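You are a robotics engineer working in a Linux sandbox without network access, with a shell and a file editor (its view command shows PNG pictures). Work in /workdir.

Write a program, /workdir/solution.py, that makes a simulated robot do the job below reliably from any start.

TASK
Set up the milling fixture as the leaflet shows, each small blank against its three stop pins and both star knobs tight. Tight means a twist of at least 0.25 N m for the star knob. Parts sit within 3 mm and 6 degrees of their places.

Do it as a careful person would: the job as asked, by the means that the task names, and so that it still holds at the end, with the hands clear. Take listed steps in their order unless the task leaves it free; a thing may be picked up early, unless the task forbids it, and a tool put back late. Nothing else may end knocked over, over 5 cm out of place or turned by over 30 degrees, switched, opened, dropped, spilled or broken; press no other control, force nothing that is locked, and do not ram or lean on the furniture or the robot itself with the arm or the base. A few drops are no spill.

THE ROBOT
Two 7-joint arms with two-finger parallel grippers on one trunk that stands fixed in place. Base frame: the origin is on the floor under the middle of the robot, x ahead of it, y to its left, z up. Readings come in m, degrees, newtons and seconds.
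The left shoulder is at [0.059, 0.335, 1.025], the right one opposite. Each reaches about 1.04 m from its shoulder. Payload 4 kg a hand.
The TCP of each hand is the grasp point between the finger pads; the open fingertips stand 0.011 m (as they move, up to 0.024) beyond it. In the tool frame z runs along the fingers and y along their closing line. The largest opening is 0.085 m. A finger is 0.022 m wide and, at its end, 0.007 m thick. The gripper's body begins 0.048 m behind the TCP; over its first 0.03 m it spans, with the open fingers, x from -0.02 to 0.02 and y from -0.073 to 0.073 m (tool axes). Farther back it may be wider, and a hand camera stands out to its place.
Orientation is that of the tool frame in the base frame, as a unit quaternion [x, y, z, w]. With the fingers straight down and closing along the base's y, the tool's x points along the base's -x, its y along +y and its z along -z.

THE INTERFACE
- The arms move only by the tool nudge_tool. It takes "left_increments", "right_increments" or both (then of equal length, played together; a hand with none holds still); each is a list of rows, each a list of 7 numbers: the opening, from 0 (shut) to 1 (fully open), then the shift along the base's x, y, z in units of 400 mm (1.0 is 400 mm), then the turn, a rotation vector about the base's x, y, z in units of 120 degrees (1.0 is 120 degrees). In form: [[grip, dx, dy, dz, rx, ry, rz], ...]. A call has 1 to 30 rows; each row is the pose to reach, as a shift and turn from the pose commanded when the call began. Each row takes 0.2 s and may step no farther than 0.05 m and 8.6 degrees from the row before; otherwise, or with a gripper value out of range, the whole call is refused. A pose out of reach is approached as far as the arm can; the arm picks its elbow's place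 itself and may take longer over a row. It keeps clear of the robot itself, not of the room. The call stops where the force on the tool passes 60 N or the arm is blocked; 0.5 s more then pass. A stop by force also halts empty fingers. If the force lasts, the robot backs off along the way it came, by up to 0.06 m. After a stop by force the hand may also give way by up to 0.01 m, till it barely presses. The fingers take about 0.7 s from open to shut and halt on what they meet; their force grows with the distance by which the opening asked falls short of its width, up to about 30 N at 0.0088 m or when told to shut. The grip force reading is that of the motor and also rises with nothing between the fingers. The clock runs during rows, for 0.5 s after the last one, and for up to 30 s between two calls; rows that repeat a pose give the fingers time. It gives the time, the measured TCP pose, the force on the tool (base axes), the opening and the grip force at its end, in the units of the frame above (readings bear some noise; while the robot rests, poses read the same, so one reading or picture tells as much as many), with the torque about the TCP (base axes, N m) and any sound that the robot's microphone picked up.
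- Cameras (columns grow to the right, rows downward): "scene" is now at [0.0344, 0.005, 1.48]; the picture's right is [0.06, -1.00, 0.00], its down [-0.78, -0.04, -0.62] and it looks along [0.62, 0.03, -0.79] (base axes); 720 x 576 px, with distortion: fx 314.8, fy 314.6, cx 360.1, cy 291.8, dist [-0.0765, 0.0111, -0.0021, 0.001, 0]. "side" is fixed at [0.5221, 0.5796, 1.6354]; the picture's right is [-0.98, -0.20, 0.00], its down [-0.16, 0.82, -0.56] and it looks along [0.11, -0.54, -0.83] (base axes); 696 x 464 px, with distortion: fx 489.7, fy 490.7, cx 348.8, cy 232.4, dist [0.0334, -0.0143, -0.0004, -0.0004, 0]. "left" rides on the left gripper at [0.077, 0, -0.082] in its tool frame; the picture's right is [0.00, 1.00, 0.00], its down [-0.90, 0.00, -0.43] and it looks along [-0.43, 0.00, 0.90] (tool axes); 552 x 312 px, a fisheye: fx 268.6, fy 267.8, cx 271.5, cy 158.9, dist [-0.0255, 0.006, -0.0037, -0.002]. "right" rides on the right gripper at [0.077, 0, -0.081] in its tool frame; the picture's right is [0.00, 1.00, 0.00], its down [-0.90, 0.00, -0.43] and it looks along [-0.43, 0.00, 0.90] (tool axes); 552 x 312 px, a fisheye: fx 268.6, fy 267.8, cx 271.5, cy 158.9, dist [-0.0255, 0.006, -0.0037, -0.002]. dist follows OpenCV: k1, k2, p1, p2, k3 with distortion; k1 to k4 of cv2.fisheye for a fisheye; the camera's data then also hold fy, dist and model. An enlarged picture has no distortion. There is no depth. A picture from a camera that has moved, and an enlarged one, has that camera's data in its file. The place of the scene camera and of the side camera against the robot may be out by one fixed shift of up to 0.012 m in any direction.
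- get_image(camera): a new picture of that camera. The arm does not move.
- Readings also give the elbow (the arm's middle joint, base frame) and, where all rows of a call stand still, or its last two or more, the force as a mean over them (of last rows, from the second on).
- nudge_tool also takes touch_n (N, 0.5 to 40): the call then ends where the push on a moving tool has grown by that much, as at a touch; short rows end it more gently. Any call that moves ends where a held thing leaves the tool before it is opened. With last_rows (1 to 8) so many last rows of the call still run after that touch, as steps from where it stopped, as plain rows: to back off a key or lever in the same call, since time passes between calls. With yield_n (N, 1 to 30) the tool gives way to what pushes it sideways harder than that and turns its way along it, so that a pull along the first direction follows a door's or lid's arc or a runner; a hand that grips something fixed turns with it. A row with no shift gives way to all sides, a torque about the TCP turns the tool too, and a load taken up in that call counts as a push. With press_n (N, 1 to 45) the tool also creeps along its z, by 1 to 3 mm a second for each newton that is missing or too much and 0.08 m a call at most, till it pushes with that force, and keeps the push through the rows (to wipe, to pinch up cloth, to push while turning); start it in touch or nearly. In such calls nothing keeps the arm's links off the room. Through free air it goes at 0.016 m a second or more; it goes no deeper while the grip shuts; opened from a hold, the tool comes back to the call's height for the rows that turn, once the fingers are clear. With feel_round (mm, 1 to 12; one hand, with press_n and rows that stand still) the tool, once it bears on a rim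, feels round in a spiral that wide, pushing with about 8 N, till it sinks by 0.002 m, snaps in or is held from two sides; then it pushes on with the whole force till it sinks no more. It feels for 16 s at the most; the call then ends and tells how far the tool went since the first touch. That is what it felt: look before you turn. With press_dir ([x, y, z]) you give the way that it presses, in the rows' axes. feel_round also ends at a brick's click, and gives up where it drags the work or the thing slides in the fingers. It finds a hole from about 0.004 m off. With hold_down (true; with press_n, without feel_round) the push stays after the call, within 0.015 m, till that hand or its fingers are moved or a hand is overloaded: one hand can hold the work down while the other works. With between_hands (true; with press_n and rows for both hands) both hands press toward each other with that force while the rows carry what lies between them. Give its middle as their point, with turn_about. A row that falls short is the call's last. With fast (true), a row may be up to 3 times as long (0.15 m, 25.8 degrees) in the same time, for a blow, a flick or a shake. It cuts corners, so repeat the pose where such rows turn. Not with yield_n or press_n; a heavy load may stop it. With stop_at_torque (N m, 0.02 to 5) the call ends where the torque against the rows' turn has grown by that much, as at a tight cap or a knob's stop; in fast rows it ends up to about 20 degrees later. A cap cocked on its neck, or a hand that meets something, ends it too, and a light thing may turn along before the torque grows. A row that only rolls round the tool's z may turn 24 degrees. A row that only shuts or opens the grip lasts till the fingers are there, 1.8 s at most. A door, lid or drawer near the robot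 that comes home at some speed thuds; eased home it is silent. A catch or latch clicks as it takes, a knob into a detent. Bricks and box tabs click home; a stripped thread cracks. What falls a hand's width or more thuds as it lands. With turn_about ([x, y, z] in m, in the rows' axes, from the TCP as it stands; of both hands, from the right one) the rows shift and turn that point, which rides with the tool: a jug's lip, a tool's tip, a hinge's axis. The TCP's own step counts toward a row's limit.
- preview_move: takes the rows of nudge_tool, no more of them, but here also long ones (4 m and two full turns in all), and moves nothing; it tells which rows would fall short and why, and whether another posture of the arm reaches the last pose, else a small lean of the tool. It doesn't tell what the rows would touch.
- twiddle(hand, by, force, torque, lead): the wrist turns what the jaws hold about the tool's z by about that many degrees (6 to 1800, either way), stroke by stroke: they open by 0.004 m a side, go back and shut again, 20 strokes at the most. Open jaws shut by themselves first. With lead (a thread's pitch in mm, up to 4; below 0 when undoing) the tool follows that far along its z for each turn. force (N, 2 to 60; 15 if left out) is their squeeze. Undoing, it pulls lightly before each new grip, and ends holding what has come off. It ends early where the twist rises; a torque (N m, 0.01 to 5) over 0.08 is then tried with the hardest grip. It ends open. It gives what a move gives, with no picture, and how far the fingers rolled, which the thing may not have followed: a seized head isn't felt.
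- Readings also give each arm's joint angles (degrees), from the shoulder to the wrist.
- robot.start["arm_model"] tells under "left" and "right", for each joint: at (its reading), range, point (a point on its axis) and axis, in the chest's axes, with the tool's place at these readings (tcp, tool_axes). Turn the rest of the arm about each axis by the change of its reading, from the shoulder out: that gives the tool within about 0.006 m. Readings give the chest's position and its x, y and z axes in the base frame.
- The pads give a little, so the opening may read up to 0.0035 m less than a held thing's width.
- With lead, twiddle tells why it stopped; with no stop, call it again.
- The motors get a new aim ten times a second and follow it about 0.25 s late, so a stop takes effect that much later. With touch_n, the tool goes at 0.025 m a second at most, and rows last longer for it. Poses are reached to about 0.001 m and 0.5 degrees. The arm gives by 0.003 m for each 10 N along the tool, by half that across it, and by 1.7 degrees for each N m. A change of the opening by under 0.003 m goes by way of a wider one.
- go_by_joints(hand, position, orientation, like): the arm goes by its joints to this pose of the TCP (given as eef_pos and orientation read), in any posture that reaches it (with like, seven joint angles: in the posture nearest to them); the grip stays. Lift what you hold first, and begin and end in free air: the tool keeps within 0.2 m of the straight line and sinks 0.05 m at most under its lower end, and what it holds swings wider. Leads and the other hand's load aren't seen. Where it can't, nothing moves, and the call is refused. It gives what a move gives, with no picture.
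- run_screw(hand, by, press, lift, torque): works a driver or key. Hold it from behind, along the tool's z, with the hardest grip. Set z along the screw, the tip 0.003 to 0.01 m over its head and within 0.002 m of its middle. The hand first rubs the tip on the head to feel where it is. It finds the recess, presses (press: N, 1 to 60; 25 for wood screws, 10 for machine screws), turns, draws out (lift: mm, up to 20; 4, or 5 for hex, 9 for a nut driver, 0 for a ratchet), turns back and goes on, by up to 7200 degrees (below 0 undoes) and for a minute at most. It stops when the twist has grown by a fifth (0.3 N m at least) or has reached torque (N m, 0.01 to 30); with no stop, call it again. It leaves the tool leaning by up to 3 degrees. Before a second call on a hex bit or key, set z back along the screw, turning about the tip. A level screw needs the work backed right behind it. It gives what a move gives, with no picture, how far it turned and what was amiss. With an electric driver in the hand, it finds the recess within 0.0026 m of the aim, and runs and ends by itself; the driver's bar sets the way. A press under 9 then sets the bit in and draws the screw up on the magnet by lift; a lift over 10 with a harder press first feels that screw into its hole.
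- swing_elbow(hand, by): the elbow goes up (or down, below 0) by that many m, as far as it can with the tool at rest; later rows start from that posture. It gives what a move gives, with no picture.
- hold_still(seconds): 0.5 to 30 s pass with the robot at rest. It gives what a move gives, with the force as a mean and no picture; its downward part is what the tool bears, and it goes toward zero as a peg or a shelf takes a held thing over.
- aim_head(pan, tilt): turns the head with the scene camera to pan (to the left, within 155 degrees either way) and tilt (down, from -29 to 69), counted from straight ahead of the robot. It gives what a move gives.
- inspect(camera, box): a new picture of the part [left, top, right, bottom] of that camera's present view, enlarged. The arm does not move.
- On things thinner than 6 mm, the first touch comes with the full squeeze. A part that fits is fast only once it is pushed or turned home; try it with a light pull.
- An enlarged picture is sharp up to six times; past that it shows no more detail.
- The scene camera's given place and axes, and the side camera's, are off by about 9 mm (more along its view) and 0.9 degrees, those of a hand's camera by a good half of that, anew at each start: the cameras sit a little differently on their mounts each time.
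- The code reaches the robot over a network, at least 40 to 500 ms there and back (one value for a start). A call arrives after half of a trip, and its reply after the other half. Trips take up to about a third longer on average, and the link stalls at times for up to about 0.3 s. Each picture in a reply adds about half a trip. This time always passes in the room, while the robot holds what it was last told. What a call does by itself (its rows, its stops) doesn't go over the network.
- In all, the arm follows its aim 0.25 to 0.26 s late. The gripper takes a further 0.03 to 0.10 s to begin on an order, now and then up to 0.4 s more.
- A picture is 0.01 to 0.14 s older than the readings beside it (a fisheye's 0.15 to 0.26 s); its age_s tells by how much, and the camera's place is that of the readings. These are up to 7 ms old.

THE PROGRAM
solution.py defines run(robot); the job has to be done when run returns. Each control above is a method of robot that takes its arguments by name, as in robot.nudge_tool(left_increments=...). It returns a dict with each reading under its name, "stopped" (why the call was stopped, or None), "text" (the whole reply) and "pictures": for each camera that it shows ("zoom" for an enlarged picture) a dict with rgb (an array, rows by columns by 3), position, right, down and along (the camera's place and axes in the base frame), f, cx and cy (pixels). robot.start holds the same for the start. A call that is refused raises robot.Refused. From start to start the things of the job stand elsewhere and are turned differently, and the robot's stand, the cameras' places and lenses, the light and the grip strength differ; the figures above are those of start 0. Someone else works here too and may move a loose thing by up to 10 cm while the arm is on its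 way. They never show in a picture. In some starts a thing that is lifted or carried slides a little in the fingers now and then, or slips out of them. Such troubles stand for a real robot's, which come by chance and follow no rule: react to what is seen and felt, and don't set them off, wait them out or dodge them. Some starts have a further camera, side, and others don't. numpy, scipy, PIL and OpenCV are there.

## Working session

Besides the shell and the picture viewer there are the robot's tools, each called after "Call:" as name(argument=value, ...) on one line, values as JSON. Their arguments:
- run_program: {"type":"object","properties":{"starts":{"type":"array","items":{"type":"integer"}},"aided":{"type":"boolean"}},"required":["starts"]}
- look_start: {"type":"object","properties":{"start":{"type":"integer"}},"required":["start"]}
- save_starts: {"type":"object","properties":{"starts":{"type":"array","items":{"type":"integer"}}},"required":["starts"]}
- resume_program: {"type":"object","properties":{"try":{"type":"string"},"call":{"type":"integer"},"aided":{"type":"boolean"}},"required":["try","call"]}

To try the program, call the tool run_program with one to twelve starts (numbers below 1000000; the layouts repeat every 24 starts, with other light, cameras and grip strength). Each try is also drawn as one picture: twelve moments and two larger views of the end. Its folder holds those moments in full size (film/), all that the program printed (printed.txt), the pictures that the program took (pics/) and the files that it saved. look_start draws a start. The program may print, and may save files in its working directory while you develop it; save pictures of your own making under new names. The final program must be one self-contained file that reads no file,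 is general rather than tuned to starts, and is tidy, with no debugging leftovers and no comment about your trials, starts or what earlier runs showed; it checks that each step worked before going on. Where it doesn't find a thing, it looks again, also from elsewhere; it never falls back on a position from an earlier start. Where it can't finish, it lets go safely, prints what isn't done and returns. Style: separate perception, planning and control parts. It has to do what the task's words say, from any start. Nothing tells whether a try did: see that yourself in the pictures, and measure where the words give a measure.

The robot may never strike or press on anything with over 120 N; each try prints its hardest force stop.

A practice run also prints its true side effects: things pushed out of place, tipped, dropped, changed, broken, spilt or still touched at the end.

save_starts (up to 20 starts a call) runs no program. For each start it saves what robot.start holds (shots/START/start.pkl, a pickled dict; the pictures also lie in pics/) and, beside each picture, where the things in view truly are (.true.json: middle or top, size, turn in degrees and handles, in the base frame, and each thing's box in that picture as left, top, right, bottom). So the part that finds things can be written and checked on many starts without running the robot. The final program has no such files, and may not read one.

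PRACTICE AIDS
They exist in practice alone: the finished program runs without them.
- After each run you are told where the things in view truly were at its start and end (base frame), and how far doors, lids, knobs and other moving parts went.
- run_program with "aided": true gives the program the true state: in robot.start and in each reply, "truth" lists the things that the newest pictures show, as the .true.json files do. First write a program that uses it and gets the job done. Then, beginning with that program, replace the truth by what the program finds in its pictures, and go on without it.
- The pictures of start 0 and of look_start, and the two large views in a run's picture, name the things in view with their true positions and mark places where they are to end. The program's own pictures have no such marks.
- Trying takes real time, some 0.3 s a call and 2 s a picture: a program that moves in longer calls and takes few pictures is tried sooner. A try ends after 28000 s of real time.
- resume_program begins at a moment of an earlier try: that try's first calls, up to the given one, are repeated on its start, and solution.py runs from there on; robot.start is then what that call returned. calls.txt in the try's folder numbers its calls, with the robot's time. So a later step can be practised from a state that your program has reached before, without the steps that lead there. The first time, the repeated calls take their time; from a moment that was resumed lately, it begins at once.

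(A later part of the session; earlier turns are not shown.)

```bash
cd /workdir/src; cat c_planning.py
```

```text
# ======================================================================================================
# Planning: viewpoints, grips, reach and paths
# ======================================================================================================

SHOULDERS = {'left': np.array([60.0, 335.0, 1025.0]), 'right': np.array([60.0, -335.0, 1025.0])}
WRIST_ON_TOOL = np.array([0.0, 0.0, -309.5])
WRIST_REACH = 290.0, 728.0
FREE_AIR = 1000.0               # a height at which a hand is far above everything on the bench
PARKED = {'left': shift(500, 450, FREE_AIR) @ leaning(15, 15), 'right': shift(500, -450, FREE_AIR) @ leaning(-15, 15)}
PARKED_JOINTS = [-15.0, 13.0, 0.0, 102.0, 0.0, 50.0, 0.0]
LEAST_CLEARANCE = 1.5
ALL_ROUND = tuple(range(0, 360, 15))


def inward(side):
    """The sign of the azimuths that point from this arm's side toward the middle."""
    return -1 if side == 'left' else 1


def rising_over(height, obstacles):
    return [thing for thing in obstacles if thing.top > height + 1.0]


def strain(side, tool):
    """How awkward a tool pose is for an arm; infinite where it is out of reach."""
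    wrist = apply(tool, WRIST_ON_TOOL) - SHOULDERS[side]
    twist = abs(wrap(heading(tool) - np.degrees(np.arctan2(wrist[1], wrist[0]))))
    cramp = WRIST_REACH[0] - np.linalg.norm(wrist)
    stretch = max(np.linalg.norm(wrist), np.linalg.norm(wrist + [0, 0, 60])) - WRIST_REACH[1]
    if cramp > 0 or stretch > 0 or twist > 115:
        return np.inf
    across = inward(side) * wrist[1] - 350
    return (twist / 70) ** 2 + max(0.0, 2 + cramp / 30, 1 + stretch / 25) + max(0.0, across / 100)


def pose_cost(side, tool, opening, obstacles):
    """The strain of a tool pose, plus a price for coming near to things."""
    cost = strain(side, tool)
    if np.isfinite(cost):
        room = clearance(apply(tool, gripper_points(opening)), obstacles, 9.0)
        cost += np.inf if room < LEAST_CLEARANCE else 0.1 * (9 - room) ** 2
    return cost


def halfway(start, end):
    """The tool pose between two others. It faces the front, as the wrist cannot turn through the back."""
    leans = [turn(z=-heading(pose)) @ shift(*-origin(pose)) @ pose for pose in (start, end)]
    return shift(*(origin(start) + origin(end)) / 2) @ turn(z=(heading(start) + heading(end)) / 2) @ blend(*leans, 0.5)


def plan_path(start, end, points, obstacles):
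    """Waypoints up, across and down, as low as keeps these points of the tool's frame well clear."""
    offset, rotation = difference(start, end)
    shares = np.linspace(0, 1, int(np.linalg.norm(offset) / 24 + np.linalg.norm(rotation) / 20) + 2)
    lowest = min(start[2, 3], end[2, 3])
    for level in np.arange(lowest, lowest + 200, 10):
        first, last = (raised(pose, max(0.0, level - pose[2, 3])) for pose in (start, end))
        middle = halfway(first, last)
        if all(clearance(apply(blend(middle, pose, share), points), obstacles, 15.0) > 14
               for pose in (first, last) for share in shares):
            break
    return [first, middle, last, end]


# ---- Viewpoints of the hand cameras ------------------------------------------------------------------

OPEN_TO_LOOK = 80


def viewing_pose(target, azimuth, lean, distance):
    """The tool pose at which the hand camera looks straight at the target."""
    return shift(*target) @ leaning(azimuth, lean) @ shift(*-(CAMERA_ON_TOOL + distance * CAMERA_AXIS))


def calibration_poses(side, plate):
    """Views of the plate that differ enough to tell every error of the camera's mount apart."""
    return [viewing_pose(origin(plate) + [ahead, inward(side) * across, 0], inward(side) * azimuth, lean, distance)
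            for azimuth, lean, distance, ahead, across in
            [(0, 25, 260, 15, -70), (80, 30, 235, 0, 10), (25, 10, 235, -40, 0), (10, 28, 260, 15, 70),
             (-30, 33, 240, 15, 0), (20, 40, 240, 25, 0)]]


def overview_poses(side, plate):
    """Views down on this arm's half of the bench, each with the point that it looks at."""
    targets = [origin(plate) + [ahead, -inward(side) * outward, -PLATE_THICKNESS]
               for ahead, outward in [(-120, 300), (90, 300), (70, 60), (-120, 60)]]
    return [(viewing_pose(target, 0, 35, 370), target) for target in targets]


def plan_close_look(target, obstacles):
    """The arm and four tool poses from which its camera sees the target from different sides; or None."""
    for slant, distance in itertools.product((0.65, 0.3), (175, 205, 240, 280)):
        choices = []
        for side, lean, azimuth in itertools.product(SHOULDERS, (20, 32, 44), (-30, 0, 30)):
            poses = [viewing_pose(target, azimuth, lean + more, distance) @ shift(y=aside * slant * distance)
                     for aside, more in ((-1, 5), (0, 30), (1, 5), (0, 0))]
            cost = sum(pose_cost(side, pose, OPEN_TO_LOOK, obstacles) for pose in poses)
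            choices.append((cost + lean / 30, side, poses))
        cost, side, poses = min(choices, key=lambda choice: choice[0])
        if cost < 7:
            return side, poses
    return None


# ---- Parts that stand as they should -------------------------------------------------------------------

@dataclass(frozen=True)
class Grasp:
    """One way in which the fingers take a part."""
    width: float                # between the pads
    low: float                  # height of the pads' lowest corner over the part's underside
    ahead: float                # how far the fingertips stand ahead of the part's middle
    azimuths: tuple             # choices for the tool's heading, in the part's frame
    price: float = 0.0
    aside: float = 0.0          # from the part's middle to the middle between the pads

    @property
    def drop(self):
        """How high over its place the part is let go, where the pads reach below it."""
        return max(0.0, 1.2 - self.low)

    def grip(self, azimuth, lean):
        """The tool's pose in the part's frame."""
        height = self.low + PAD_HALF_WIDTH * abs(np.sin(np.radians(lean)))
        tips = shift(self.ahead if lean >= 0 else -self.ahead, self.aside, height)
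        return turn(z=azimuth) @ tips @ leaning(0, lean) @ shift(z=-fingertip(self.width))


GRASPS = {BUTTON: [Grasp(16, 1.3, 5.5, ALL_ROUND)],
          PIN: [Grasp(12, 10, 5, ALL_ROUND)],
          BLANK: [Grasp(44, 4, ahead, (0, 180), price) for ahead, price in ((6, 0), (12, 0.5), (0, 1))],
          CLAMP: [Grasp(24, 2.5, ahead, (0, 180), price) for ahead, price in ((4, 0), (-8, 0.5))],
          WASHER: [Grasp(26, -3, 4, ALL_ROUND), Grasp(26, 0.8, 7, ALL_ROUND, 8)],
          # A lobe faces a hollow, so the middle between the pads is off the knob's axis.
          KNOB: [Grasp(36, 13, 4, tuple(range(first, 360, 72)), aside=aside)
                 for first, aside in ((18, -1.4), (54, 1.4))]}
LEANS = (22, 15, 29, 36, 43)
LEAST_PLAY = 7                  # how much wider than a part the fingers open round it


@dataclass
class Transfer:
    """A part's way from where it lies to where it is set down."""
    side: str
    part: Thing
    grip: np.ndarray            # the tool's pose in the part's frame
    width: float                # between the pads
    target: np.ndarray          # the part's pose as it is let go
    cost: float
    play: int = LEAST_PLAY

    @property
    def opening(self):
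        return self.width + self.play


def widened(transfer, others):
    """The transfer with the fingers as wide open round the part as its neighbours allow."""
    points = apply(transfer.part.pose @ transfer.grip, gripper_points(transfer.opening))
    room = clearance(points, rising_over(points[:, 2].min() - 1, others))
    return replace(transfer, play=transfer.play + round(np.clip(room - 3.5, 0, 9)))


def without(part, things):
    return [thing for thing in things if thing is not part]


def plan_transfer(parts, goal, obstacles):
    """The easiest way to bring one of the parts to the goal, or None if there is none."""
    def easiest(side, grasp, lean, pose, others):
        others = rising_over(pose[2, 3] + min(grasp.low - 1, 0), others)
        return min((pose_cost(side, pose @ grasp.grip(azimuth, lean), grasp.width + LEAST_PLAY, others), azimuth)
                   for azimuth in grasp.azimuths)

    round_goal = [thing for thing in obstacles if thing not in parts or distance_to(thing, origin(goal.pose)) > 0]
    best, least = None, np.inf
    for grasp, lean, side in itertools.product(GRASPS[goal.kind], LEANS, SHOULDERS):
        free_to_turn = replace(grasp, azimuths=ALL_ROUND) if goal.kind is KNOB else grasp
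        target = raised(goal.pose, grasp.drop)
        cost, at_goal = easiest(side, free_to_turn, lean, target, round_goal)
        cost += ((lean - LEANS[0]) / 12) ** 2 + grasp.price
        for part in parts if cost < least else []:
            more, at_part = easiest(side, grasp, lean, part.pose, without(part, obstacles))
            if cost + more < least:
                least = cost + more
                best = Transfer(side, part, grasp.grip(at_part, lean), grasp.width,
                                target @ turn(z=at_goal - at_part), least)
    return best and widened(best, without(best.part, obstacles))


def ways_out(points, distance, others):
    """The level shifts that bring these points no nearer to anything, those into most room first."""
    for offset in sorted(circle(distance, 0, 18), key=lambda offset: -clearance(points + offset, others)):
        rooms = [clearance(points + share * offset, others) for share in np.linspace(0, 1, 12)]
        if min(rooms) > min(rooms[0] - 0.2, 4):
            yield offset


def plan_slide(part, offset, point, width, others, at_first=()):
    """The easiest way to move the lowest corner of the fingertips from a point by an offset, or None."""
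    best, least = None, np.inf
    for side, azimuth, lean in itertools.product(SHOULDERS, range(-90, 91, 30), (15, 29, 43, 55)):
        tool = shift(*point) @ Grasp(width, 0, PAD_HALF_WIDTH * np.cos(np.radians(lean)), ()).grip(azimuth, lean)
        cost = lean / 30
        for share in np.linspace(0, 1, 5):
            cost += pose_cost(side, shift(*share * offset) @ tool, width, others) / 2 if cost < least else 0
        if cost < least and clearance(apply(tool, gripper_points(width)), at_first) > 0:
            least = cost
            best = Transfer(side, part, inverse(part.pose) @ tool, width, shift(*offset) @ part.pose, cost, play=0)
    return best


def plan_drag(parts, goal, obstacles):
    """How the fingertips, pressed on a part that cannot be gripped, slide it to where it can; or None."""
    for distance, part in itertools.product((25, 45, 70, 100), parts):
        others = rising_over(part.pose[2, 3], without(part, obstacles))
        for offset in ways_out(part.points(), distance, others):
            moved = Thing(part.kind, shift(*offset) @ part.pose)
            if clearance(moved.points(), others) > 15 and plan_transfer([moved], goal, without(part, obstacles)):
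                transfer = plan_slide(part, offset, apply(part.pose, [0, 0, part.kind.height]), 10, others)
                if transfer:
                    return transfer
    return None


# ---- Parts that have fallen ------------------------------------------------------------------------------
# The pose of a fallen part keeps its y axis level. The hand takes it leaning back and sets it down
# leaning forward, or the other way round, which stands it up.

LEANS_AT_FALLEN = (20, 5, 40, -15, -30, 60)
HIGHEST_RELEASE = 6.5           # a peg that is let go this high over its place is in its hole and drops home


def lowest_pad_corner(tool, width):
    return apply(tool, [(x, 0, fingertip(width)) for x in (-PAD_HALF_WIDTH, PAD_HALF_WIDTH)])[:, 2].min()


def floor_of(part, obstacles):
    """The height down to which the fingers go beside a fallen part."""
    middle, head = part.surface().mean(axis=0), apply(part.pose, [0, 0, part.kind.height / 2])
    return max(floor_under(middle, obstacles), head[2] - max(9, 0.4 * part.kind.length))


def hold_depth(tool, width, contacts):
    """How far the best of the points of contact lies inside the edge of the pads."""
    x, _, z = apply(inverse(tool), contacts).T
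    return np.minimum(PAD_HALF_WIDTH - np.abs(x), fingertip(width) - z).max()


def grips_on_fallen(part, obstacles):
    """The ways to take a fallen part, by its sides or by its ends, as transfers that have no target yet."""
    kind, floor = part.kind, floor_of(part, obstacles)
    others = rising_over(floor, obstacles)
    holds = [(kind.width, kind.height / 2 + np.linspace(-1, 1, 7) * min(0.35 * kind.height, 10), (0, 180), 0)]
    if abs(tilt(part.pose) - 90) < 10 and kind in (BUTTON, PIN):
        holds.append((kind.height + kind.shank, [(kind.height - kind.shank) / 2], (90, 270), 3))
    rolls = ALL_ROUND[::2] if abs(part.pose[2, 2]) > 0.99 else [0]
    for roll, (width, stations, azimuths, price) in itertools.product(rolls, holds):
        pose = part.pose @ turn(z=roll)
        contacts = apply(pose, [(0, 0, z) for z in stations])
        frame = shift(*contacts.mean(axis=0)[:2], floor) @ turn(z=heading(pose @ turn(z=90)) - 90)
        for azimuth, lean, ahead in itertools.product(azimuths, LEANS_AT_FALLEN, (-6, -3, 0.5, 3, 5.5, 8, 12, 16)):
            tool = frame @ Grasp(width, 1, ahead, ()).grip(azimuth, lean)
            depth = hold_depth(tool, width, contacts)
            for side in SHOULDERS if depth > 2.5 else []:
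                cost = (pose_cost(side, tool, width + LEAST_PLAY, others) + price + max(0, 5.5 - depth)
                        + abs(lean - 20) / 30 + abs(ahead - 5.5) / 10)
                if np.isfinite(cost):
                    yield Transfer(side, Thing(kind, pose), inverse(pose) @ tool, width, None, cost)


def plan_regrip(part, targets, obstacles):
    """The easiest way to bring a fallen part to one of the targets, given as (price, pose, height of its floor)."""
    best, least = None, np.inf
    for transfer in sorted(grips_on_fallen(part, obstacles), key=lambda transfer: transfer.cost):
        for price, pose, floor in targets:
            tool = pose @ transfer.grip
            lean = np.degrees(np.arctan2(tool[2, 0], -tool[2, 2]))
            if transfer.cost + price > least or abs(tool[2, 1]) > 0.15 or not -32 < lean < 62:
                continue
            lift = max(0.0, floor + 1 - lowest_pad_corner(tool, transfer.width))
            cost = pose_cost(transfer.side, raised(tool, lift), transfer.opening, rising_over(floor, obstacles))
            cost += transfer.cost + price + 0.3 * lift
            if cost < least and lift < HIGHEST_RELEASE:
                best, least = replace(transfer, target=raised(pose, lift), cost=cost), cost
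    return best and widened(best, obstacles)


def plan_setting_down(part, angle, plate, obstacles):
    """How to set a fallen part at this tilt on a free spot of the bench, where it is easy to take; or None."""
    kind, bench = part.kind, plate[2, 3] - PLATE_THICKNESS
    others = rising_over(bench, obstacles)
    points = Thing(kind, turn(y=angle)).surface()
    resting = shift(-points[:, 0].mean(), 0, -points[:, 2].min()) @ turn(y=angle)
    radius = np.ptp(points[:, 0]) / 2
    spots = [np.r_[plate[:2, 3] + [x, y], bench] for x in range(-150, 76, 25) for y in range(-400, 401, 25)]
    rooms = [clearance(spot[None], others, radius + 55) - radius for spot in spots]
    next_lean = min(LEANS_AT_FALLEN) if angle and kind.shank else LEANS[0]
    next_grip = Grasp(kind.width, 1, 0, ()).grip(0, next_lean)
    targets = []
    for side, yaw in itertools.product(SHOULDERS, ALL_ROUND):
        next_yaw = yaw if next_lean < 0 else wrap(yaw, 180)
        choices = [(pose_cost(side, shift(*spot) @ turn(z=next_yaw) @ next_grip, 50, others) + (55 - room) / 15,
                    shift(*spot) @ turn(z=yaw) @ resting, bench) for spot, room in zip(spots, rooms) if room > 20]
        targets += sorted(choices, key=lambda choice: choice[0])[:12:3]
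    return plan_regrip(part, [target for target in targets if target[0] < 6], obstacles)


def plan_rescue(part, holes, plate, obstacles):
    """How to put a fallen part as it should stand, or else on its side so that this can be done next; or None."""
    transfer = None
    if part.kind in (BUTTON, PIN):
        targets = [(0, hole @ turn(z=yaw), hole[2, 3]) for hole in holes for yaw in ALL_ROUND]
        transfer = plan_regrip(part, targets, obstacles)
    elif part.kind.shank:
        transfer = plan_setting_down(part, 0, plate, obstacles)
    return transfer or plan_setting_down(part, np.clip(tilt(part.pose), *part.kind.lying), plate, obstacles)


def plan_sweep(part, obstacles):
    """How the shut fingers push a fallen part out of a corner where it cannot be gripped; or None."""
    floor, box = floor_of(part, obstacles), bounds(part)
    others = rising_over(floor, obstacles)
    middle = np.r_[box.pose[:2, 3], floor + 2]
    for push in (35, 20, 10):
        for offset in ways_out(part.surface(), push, others):
            ahead, across = offset / push, np.cross(offset / push, [0, 0, 1])
            extent = ((middle - part.surface()) @ ahead).max()
            for gap, aside in itertools.product((7, 14, 24), (0, 7, -7, 13, -13)):
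                behind = middle - (extent + gap) * ahead + aside * across
                transfer = plan_slide(part, (push + gap) * ahead, behind, 0, others, [box])
                if transfer:
                    return transfer
    return None
```

```bash
cd /workdir/src; cat d_control.py
```

```text
# ======================================================================================================
# Control: the arms and the cameras
# ======================================================================================================

class Arm:
    """One arm, moved by absolute poses. The robot takes increments, so its aim is tracked here."""

    def __init__(self, robot, side):
        self.robot, self.side = robot, side
        self.reading = robot.start
        self.aim = self.pose
        self.opening = FULL_OPENING

    def read(self, name):
        return np.array(self.reading[f'{self.side}_{name}'], float)

    @property
    def pose(self):
        pose = shift(*self.read('eef_pos') * 1000)
        pose[:3, :3] = Rotation.from_quat(self.read('orientation')).as_matrix()
        return pose

    @property
    def width(self):
        return float(self.read('gripper_width')) * 1000

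    @property
    def force(self):
        return self.read('mean force' if f'{self.side}_mean force' in self.reading else 'force')

    @property
    def is_parked(self):
        return np.linalg.norm(difference(self.pose, PARKED[self.side]), axis=1).max() < 20

    def twist_about(self, point):
        """The torque on the tool, in N m, about the upright line through a point."""
        lever = (origin(self.pose) - point) / 1000
        return self.read('wrist_torque')[2] + np.cross(lever, self.force)[2]

    def move(self, *waypoints, opening=None, step=35.0, rest=1, **options):
        """Goes through the waypoints on straight lines. Returns False if something stopped it."""
        if opening is not None:
            self.opening = opening
        poses = [self.aim]
        for waypoint in waypoints:
            start = poses[-1]
            offset, rotation = difference(start, waypoint)
            count = int(np.ceil(max(np.linalg.norm(offset) / step, np.linalg.norm(rotation) / 8.2) - 1e-3))
            poses += [blend(start, waypoint, (k + 1) / count) for k in range(count)]
        poses = poses[1:] + poses[-1:] * rest
        return all(self.play(poses[first:first + 30], options) for first in range(0, len(poses), 30))

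    def settle(self, pose, within=0.7):
        """Makes up for what the arm is still off a nearby pose."""
        for _ in range(3):
            offset, rotation = difference(self.pose, pose)
            if np.abs(offset).max() < within and np.abs(rotation).max() < 1.0:
                break
            self.move(shift(*0.8 * offset) @ turn_about(origin(self.aim), 0.5 * rotation) @ self.aim, step=10.0)
            if np.linalg.norm(self.force) > 3:
                break

    def swing_to(self, pose):
        """Goes by the joints to a pose high in free air, into the posture that is most like the parked one."""
        try:
            self.reading = self.robot.go_by_joints(
                hand=self.side, position=(origin(pose) / 1000).tolist(), like=PARKED_JOINTS,
                orientation=Rotation.from_matrix(pose[:3, :3]).as_quat().tolist())
        except self.robot.Refused:
            with contextlib.suppress(self.robot.Refused):
                self.reading = self.robot.swing_elbow(hand=self.side, by=0.2)
        self.aim = self.pose

    def straighten(self):
        """At the parking place, brings a drifted elbow back up and out of the scene camera's view."""
        if np.abs(self.read('joint angles') - PARKED_JOINTS).max() > 15:
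            self.swing_to(PARKED[self.side])

    def play(self, poses, options):
        rows = []
        for pose in poses:
            offset, rotation = difference(self.aim, pose)
            rows.append([self.opening / FULL_OPENING, *(offset / 400).tolist(), *(rotation / 120).tolist()])
        try:
            self.reading = self.robot.nudge_tool(**{f'{self.side}_increments': rows}, **options)
        except self.robot.Refused as refusal:
            raise Trouble(f'a move of the {self.side} hand was refused') from refusal
        if self.reading['stopped'] or 'out of reach' in self.reading['text']:
            self.aim = self.pose
            return False
        offset, rotation = difference(poses[-1], self.pose)
        if np.linalg.norm(self.force) > 2.5:
            self.aim = poses[-1]
        elif np.abs(offset).max() > 3.5 or np.abs(rotation).max() > 1.5:
            self.aim = self.pose
        else:
            self.aim = blend(poses[-1], self.pose, 0.15)
        return True


class Cameras:
    """Takes enlarged pictures and corrects their poses by what is known of each camera's mount."""

    def __init__(self, robot):
        self.robot = robot
        self.lenses = dict(robot.start['pictures'])
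        self.mounts = {name: np.eye(4) for name in self.lenses}

    def turn_head(self, pan, down):
        self.robot.aim_head(pan=pan, tilt=down)
        self.lenses['scene'] = self.robot.get_image(camera='scene')['pictures']['scene']

    def enlarge(self, name, directions):
        """A picture of the box that holds these directions, given in the camera's frame."""
        lens = self.lenses[name]
        matrix = np.array([[lens['f'], 0, lens['cx']], [0, lens.get('fy', lens['f']), lens['cy']], [0, 0, 1]])
        model = cv2.fisheye if lens.get('model') == 'fisheye' else cv2
        pixels = model.projectPoints(np.array(directions, float).reshape(1, -1, 3), np.zeros(3), np.zeros(3),
                                     matrix, np.array(lens.get('dist', np.zeros(4)), float))[0].reshape(-1, 2)
        size = np.array(lens['rgb'].shape[1::-1])
        low = pixels.min(axis=0).clip(0, size - 40)
        high = pixels.max(axis=0).clip(low + 40, size)
        reply = self.robot.inspect(camera=name, box=[int(value) for value in (*low, *high)])
        return View(reply['pictures']['zoom'], self.mounts[name])

    def scene(self, low, high, z):
        """The scene camera's picture of a level rectangle."""
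        corners = [(x, y, z) for x in (low[0], high[0]) for y in (low[1], high[1])]
        camera = View(self.lenses['scene'], self.mounts['scene']).pose
        return self.enlarge('scene', apply(inverse(camera), corners))

    def hand(self, arm, target, radius):
        """A hand camera's picture of a ball round the target, with the fingers marked as hiding."""
        offset = apply(inverse(arm.pose), target) - CAMERA_ON_TOOL
        right = np.array([0.0, 1.0, 0.0])
        middle = np.array([right, np.cross(CAMERA_AXIS, right), CAMERA_AXIS]) @ offset
        fingers = [apply(arm.pose, [(x, *corner) for corner in block for x in (low, high)])
                   for block, low, high in gripper_blocks(round(arm.width))[:11]]
        return self.enlarge(arm.side, middle + circle(radius, 0, 16)).hiding(fingers, 3)


class Hand:
    """What one arm and its camera can do with a part."""

    def __init__(self, arm, cameras, plate):
        self.arm, self.cameras, self.plate = arm, cameras, plate
        self.held = None            # the part between the fingers, with its pose in the tool frame
        self.taken_from = None      # the pose at which that part lay

    @property
    def held_pose(self):
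        return self.arm.pose @ self.held.pose

    def check_hold(self):
        if self.held and self.arm.width < 4:
            name, self.held = self.held.kind.name, None
            raise Trouble(f'a {name} slipped out of the fingers')

    def travel(self, pose, obstacles, opening=None):
        """Goes over the obstacles to a pose in free air."""
        arm = self.arm
        points = gripper_points(round(max(arm.width, opening or 0)))[::3]
        if self.held:
            points = np.r_[points, self.held.points(self.held.kind.shank)]
        for _ in range(3):
            arrived = arm.move(*plan_path(arm.aim, pose, points, obstacles), opening=opening, rest=2)
            self.check_hold()
            if arrived or np.linalg.norm(difference(arm.pose, pose)[0]) < 5:
                return
            if 'out of reach' in arm.reading['text']:
                arm.move(raised(arm.aim, FREE_AIR - arm.aim[2, 3]))
                if arm.pose[2, 3] > FREE_AIR - 40:
                    arm.swing_to(raised(pose, FREE_AIR - 40 - pose[2, 3]))
            elif 'left the tool' not in arm.reading['text']:
                break
        raise Trouble(f'the {arm.side} hand was stopped on its way')

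    def look(self, thing, reach):
        """Where a thing stands, within reach of where it is expected."""
        kind = thing.kind
        middle = apply(thing.pose, [0, 0, kind.height / 2])
        if kind in (BLANK, WASHER) and thing.pose[2, 3] > self.plate[2, 3]:
            view = registered(self.cameras.hand(self.arm, middle, 72 + reach), self.plate)
            pose, support = locate(view, Thing(BLANK_ON_PLATE if kind is BLANK else kind, thing.pose), reach)
        else:
            pose, support = locate(self.cameras.hand(self.arm, middle, kind.length / 2 + reach + 12), thing, reach)
        if support < 0.55:
            raise NotSeen(f'the {kind.name} is not where it should be')
        return pose

    def grip(self, transfer, obstacles):
        """Shuts the fingers on a part, after a last look at one that stands."""
        arm, part = self.arm, transfer.part
        above = part.kind.height + 15
        self.travel(raised(part.pose @ transfer.grip, above), obstacles, transfer.opening)
        if tilt(part.pose) < 0.1 and part.kind.hull is not None:
            part.pose = self.look(part, 7.0)
        tool = part.pose @ transfer.grip
        arm.move(raised(tool, above - 8), tool, step=5.0, touch_n=5.0)
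        if arm.pose[2, 3] > tool[2, 3] + 3:
            raise Trouble(f'the fingers met something beside the {part.kind.name}')
        arm.settle(tool)
        arm.move(opening=0.0, rest=3)
        held = inverse(transfer.grip)
        held[[0, 2], 3] = (inverse(arm.pose) @ part.pose)[[0, 2], 3]
        self.held, self.taken_from = Thing(part.kind, held), None
        if abs(arm.width - transfer.width) > 3.5:
            raise Trouble(f'the fingers missed the {part.kind.name}')

    def bring(self, target, obstacles):
        """Lifts the held part and carries it to just over where it enters its place."""
        arm, kind = self.arm, self.held.kind
        if self.taken_from is None:
            self.taken_from = self.held_pose
        arm.move(raised(arm.aim, kind.shank + 8), step=6.0)
        self.check_hold()
        entry = raised(target, kind.entry + 3) @ inverse(self.held.pose)
        self.travel(raised(entry, 9), obstacles)
        if arm.move(entry, step=4.5, touch_n=4.0):
            arm.settle(entry)
        self.check_hold()

    def lower(self, height, pushes=(5.0,)):
        """Lowers the held part to a height, with each push in turn if it sticks. Returns how far it is short."""
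        for push in pushes:
            self.arm.move(raised(self.arm.aim, height - self.held_pose[2, 3]), step=2.5, rest=2, touch_n=push)
            self.check_hold()
            short = self.held_pose[2, 3] - height
            if short < 1.5:
                break
        return short

    def insert(self, height, slack):
        """Lowers the held part into its hole or over its stud, feeling round if it bears on the rim."""
        short = self.lower(height, (5.0, 7.0))
        if short > slack:
            self.arm.move(rest=2, press_n=9.0, press_dir=[0, 0, -1], feel_round=5)
            self.arm.aim = self.arm.pose
        if short > 1.5 and self.lower(height, (10.0, 12.0)) > slack:
            raise Trouble(f'the {self.held.kind.name} did not go home')

    def slide(self, pose, reach=3.0):
        """Looks how the held part lies in the fingers and slides it to this pose, its weight on what is under it."""
        arm = self.arm
        level = shift(*origin(self.held_pose)[:2], pose[2, 3]) @ turn(z=heading(self.held_pose))
        self.held.pose = inverse(arm.pose) @ self.look(Thing(self.held.kind, level), reach)
        for _ in range(5):
            offset, rotation = difference(self.held_pose, pose)
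            if np.abs(offset[:2]).max() < 0.35 and abs(rotation[2]) < 0.35:
                break
            step = shift(*0.8 * offset[:2], np.clip(0.15 * arm.force[2], -0.3, 0.3))
            arm.move(step @ turn_about(origin(pose), (0, 0, 0.8 * rotation[2])) @ arm.aim, step=1.0, rest=3)
            self.check_hold()
            if np.linalg.norm(arm.force[:2]) > 5:
                break

    def hover(self, pose, reach=3.0):
        """Brings the held part, by sight and at its present height, exactly over this pose."""
        self.slide(raised(pose, self.held_pose[2, 3] - pose[2, 3]), reach)

    def release(self):
        """Opens the fingers a little and draws them up clear of the part."""
        arm, kind = self.arm, self.held.kind
        self.held = None
        arm.move(opening=min(arm.width + LEAST_PLAY, FULL_OPENING), rest=3)
        arm.move(raised(arm.aim, kind.height + 15), step=12.0, rest=2)

    def put_back(self, obstacles):
        """Sets the held part down, if possible where it came from."""
        with contextlib.suppress(Trouble):
            self.bring(self.taken_from, obstacles)
        if self.held:
            with contextlib.suppress(Trouble):
                self.lower(self.taken_from[2, 3], (4.0, 6.0))

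    def drag(self, transfer, obstacles):
        """Presses the fingertips on a part and slides it over the bench."""
        arm, part = self.arm, transfer.part
        self.travel(raised(part.pose @ transfer.grip, 30), obstacles, transfer.opening)
        tool = self.look(part, 7.0) @ transfer.grip
        arm.move(raised(tool, 20), tool, step=5.0, touch_n=4.0)
        press = {'press_n': 8.0, 'press_dir': [0, 0, -1]}
        arm.move(rest=5, **press)
        arm.move(shift(*difference(part.pose, transfer.target)[0]) @ arm.aim, step=4.0, rest=2, **press)
        arm.move(raised(arm.aim, 30), step=10.0)

    def sweep(self, transfer, obstacles):
        """Pushes a part along with the shut fingers, gently."""
        arm, tool = self.arm, transfer.part.pose @ transfer.grip
        self.travel(raised(tool, 30), obstacles, transfer.opening)
        arm.move(raised(tool, 20), tool, step=5.0, touch_n=4.0)
        arm.move(transfer.target @ transfer.grip, step=4.0, touch_n=3.0)
        arm.move(raised(arm.aim, 30), step=10.0)

    def screw_down(self, place):
        """Turns the held knob, which bears on its stud, down to its place and tight, a lobe each stroke."""
        arm = self.arm
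        axis = origin(place)
        seated = shift(*axis - origin(self.held_pose)) @ arm.pose
        height, angle, width = self.held_pose[2, 3] - axis[2], 0.0, arm.width
        self.taken_from = None

        def arc(end):
            angles = np.linspace(angle, end, int(abs(end - angle) / 8.1) + 2)[1:]
            return [raised(turn_about(axis, (0, 0, value)) @ seated, height) for value in angles]

        twists = []                 # read after each short turn, since the knob began to bear
        for stroke in range(100):
            if angle < -30:
                arm.move(opening=width + 12, rest=2)
                arm.move(*arc(angle + KNOB.period))
                arm.move(opening=0.0, rest=2)
                self.check_hold()
                angle += KNOB.period
            height = max(1.0, height - THREAD_PITCH * KNOB.period / 360)
            if twists:
                stopped = not arm.move(*arc(angle - 7), rest=3)
            else:
                press = {'press_n': 3.0, 'press_dir': [0, 0, -1]} if stroke < 3 else {}
                stopped = not arm.move(*arc(-KNOB.period / 2), rest=2, stop_at_torque=0.35, **press)
            angle = wrap(heading(arm.pose) - heading(seated))
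            twists.append(max(arm.twist_about(axis), 0.15 * stopped))
            if is_tight(twists):
                return
            if max(twists[-3:]) < 0.1 and max(twists) < TIGHT:
                twists = []
        raise Trouble('the star knob did not come tight')


def is_tight(twists):
    """Judges a knob by the twists read after short turns. These are unsteady, and weak fingers slip round it."""
    if len(twists) >= 3 and np.mean(twists[-3:]) > 1.7 * TIGHT and min(twists[-3:]) > TIGHT:
        return True
    return len(twists) >= 16 and sorted(twists)[-3] > 1.15 * TIGHT
```

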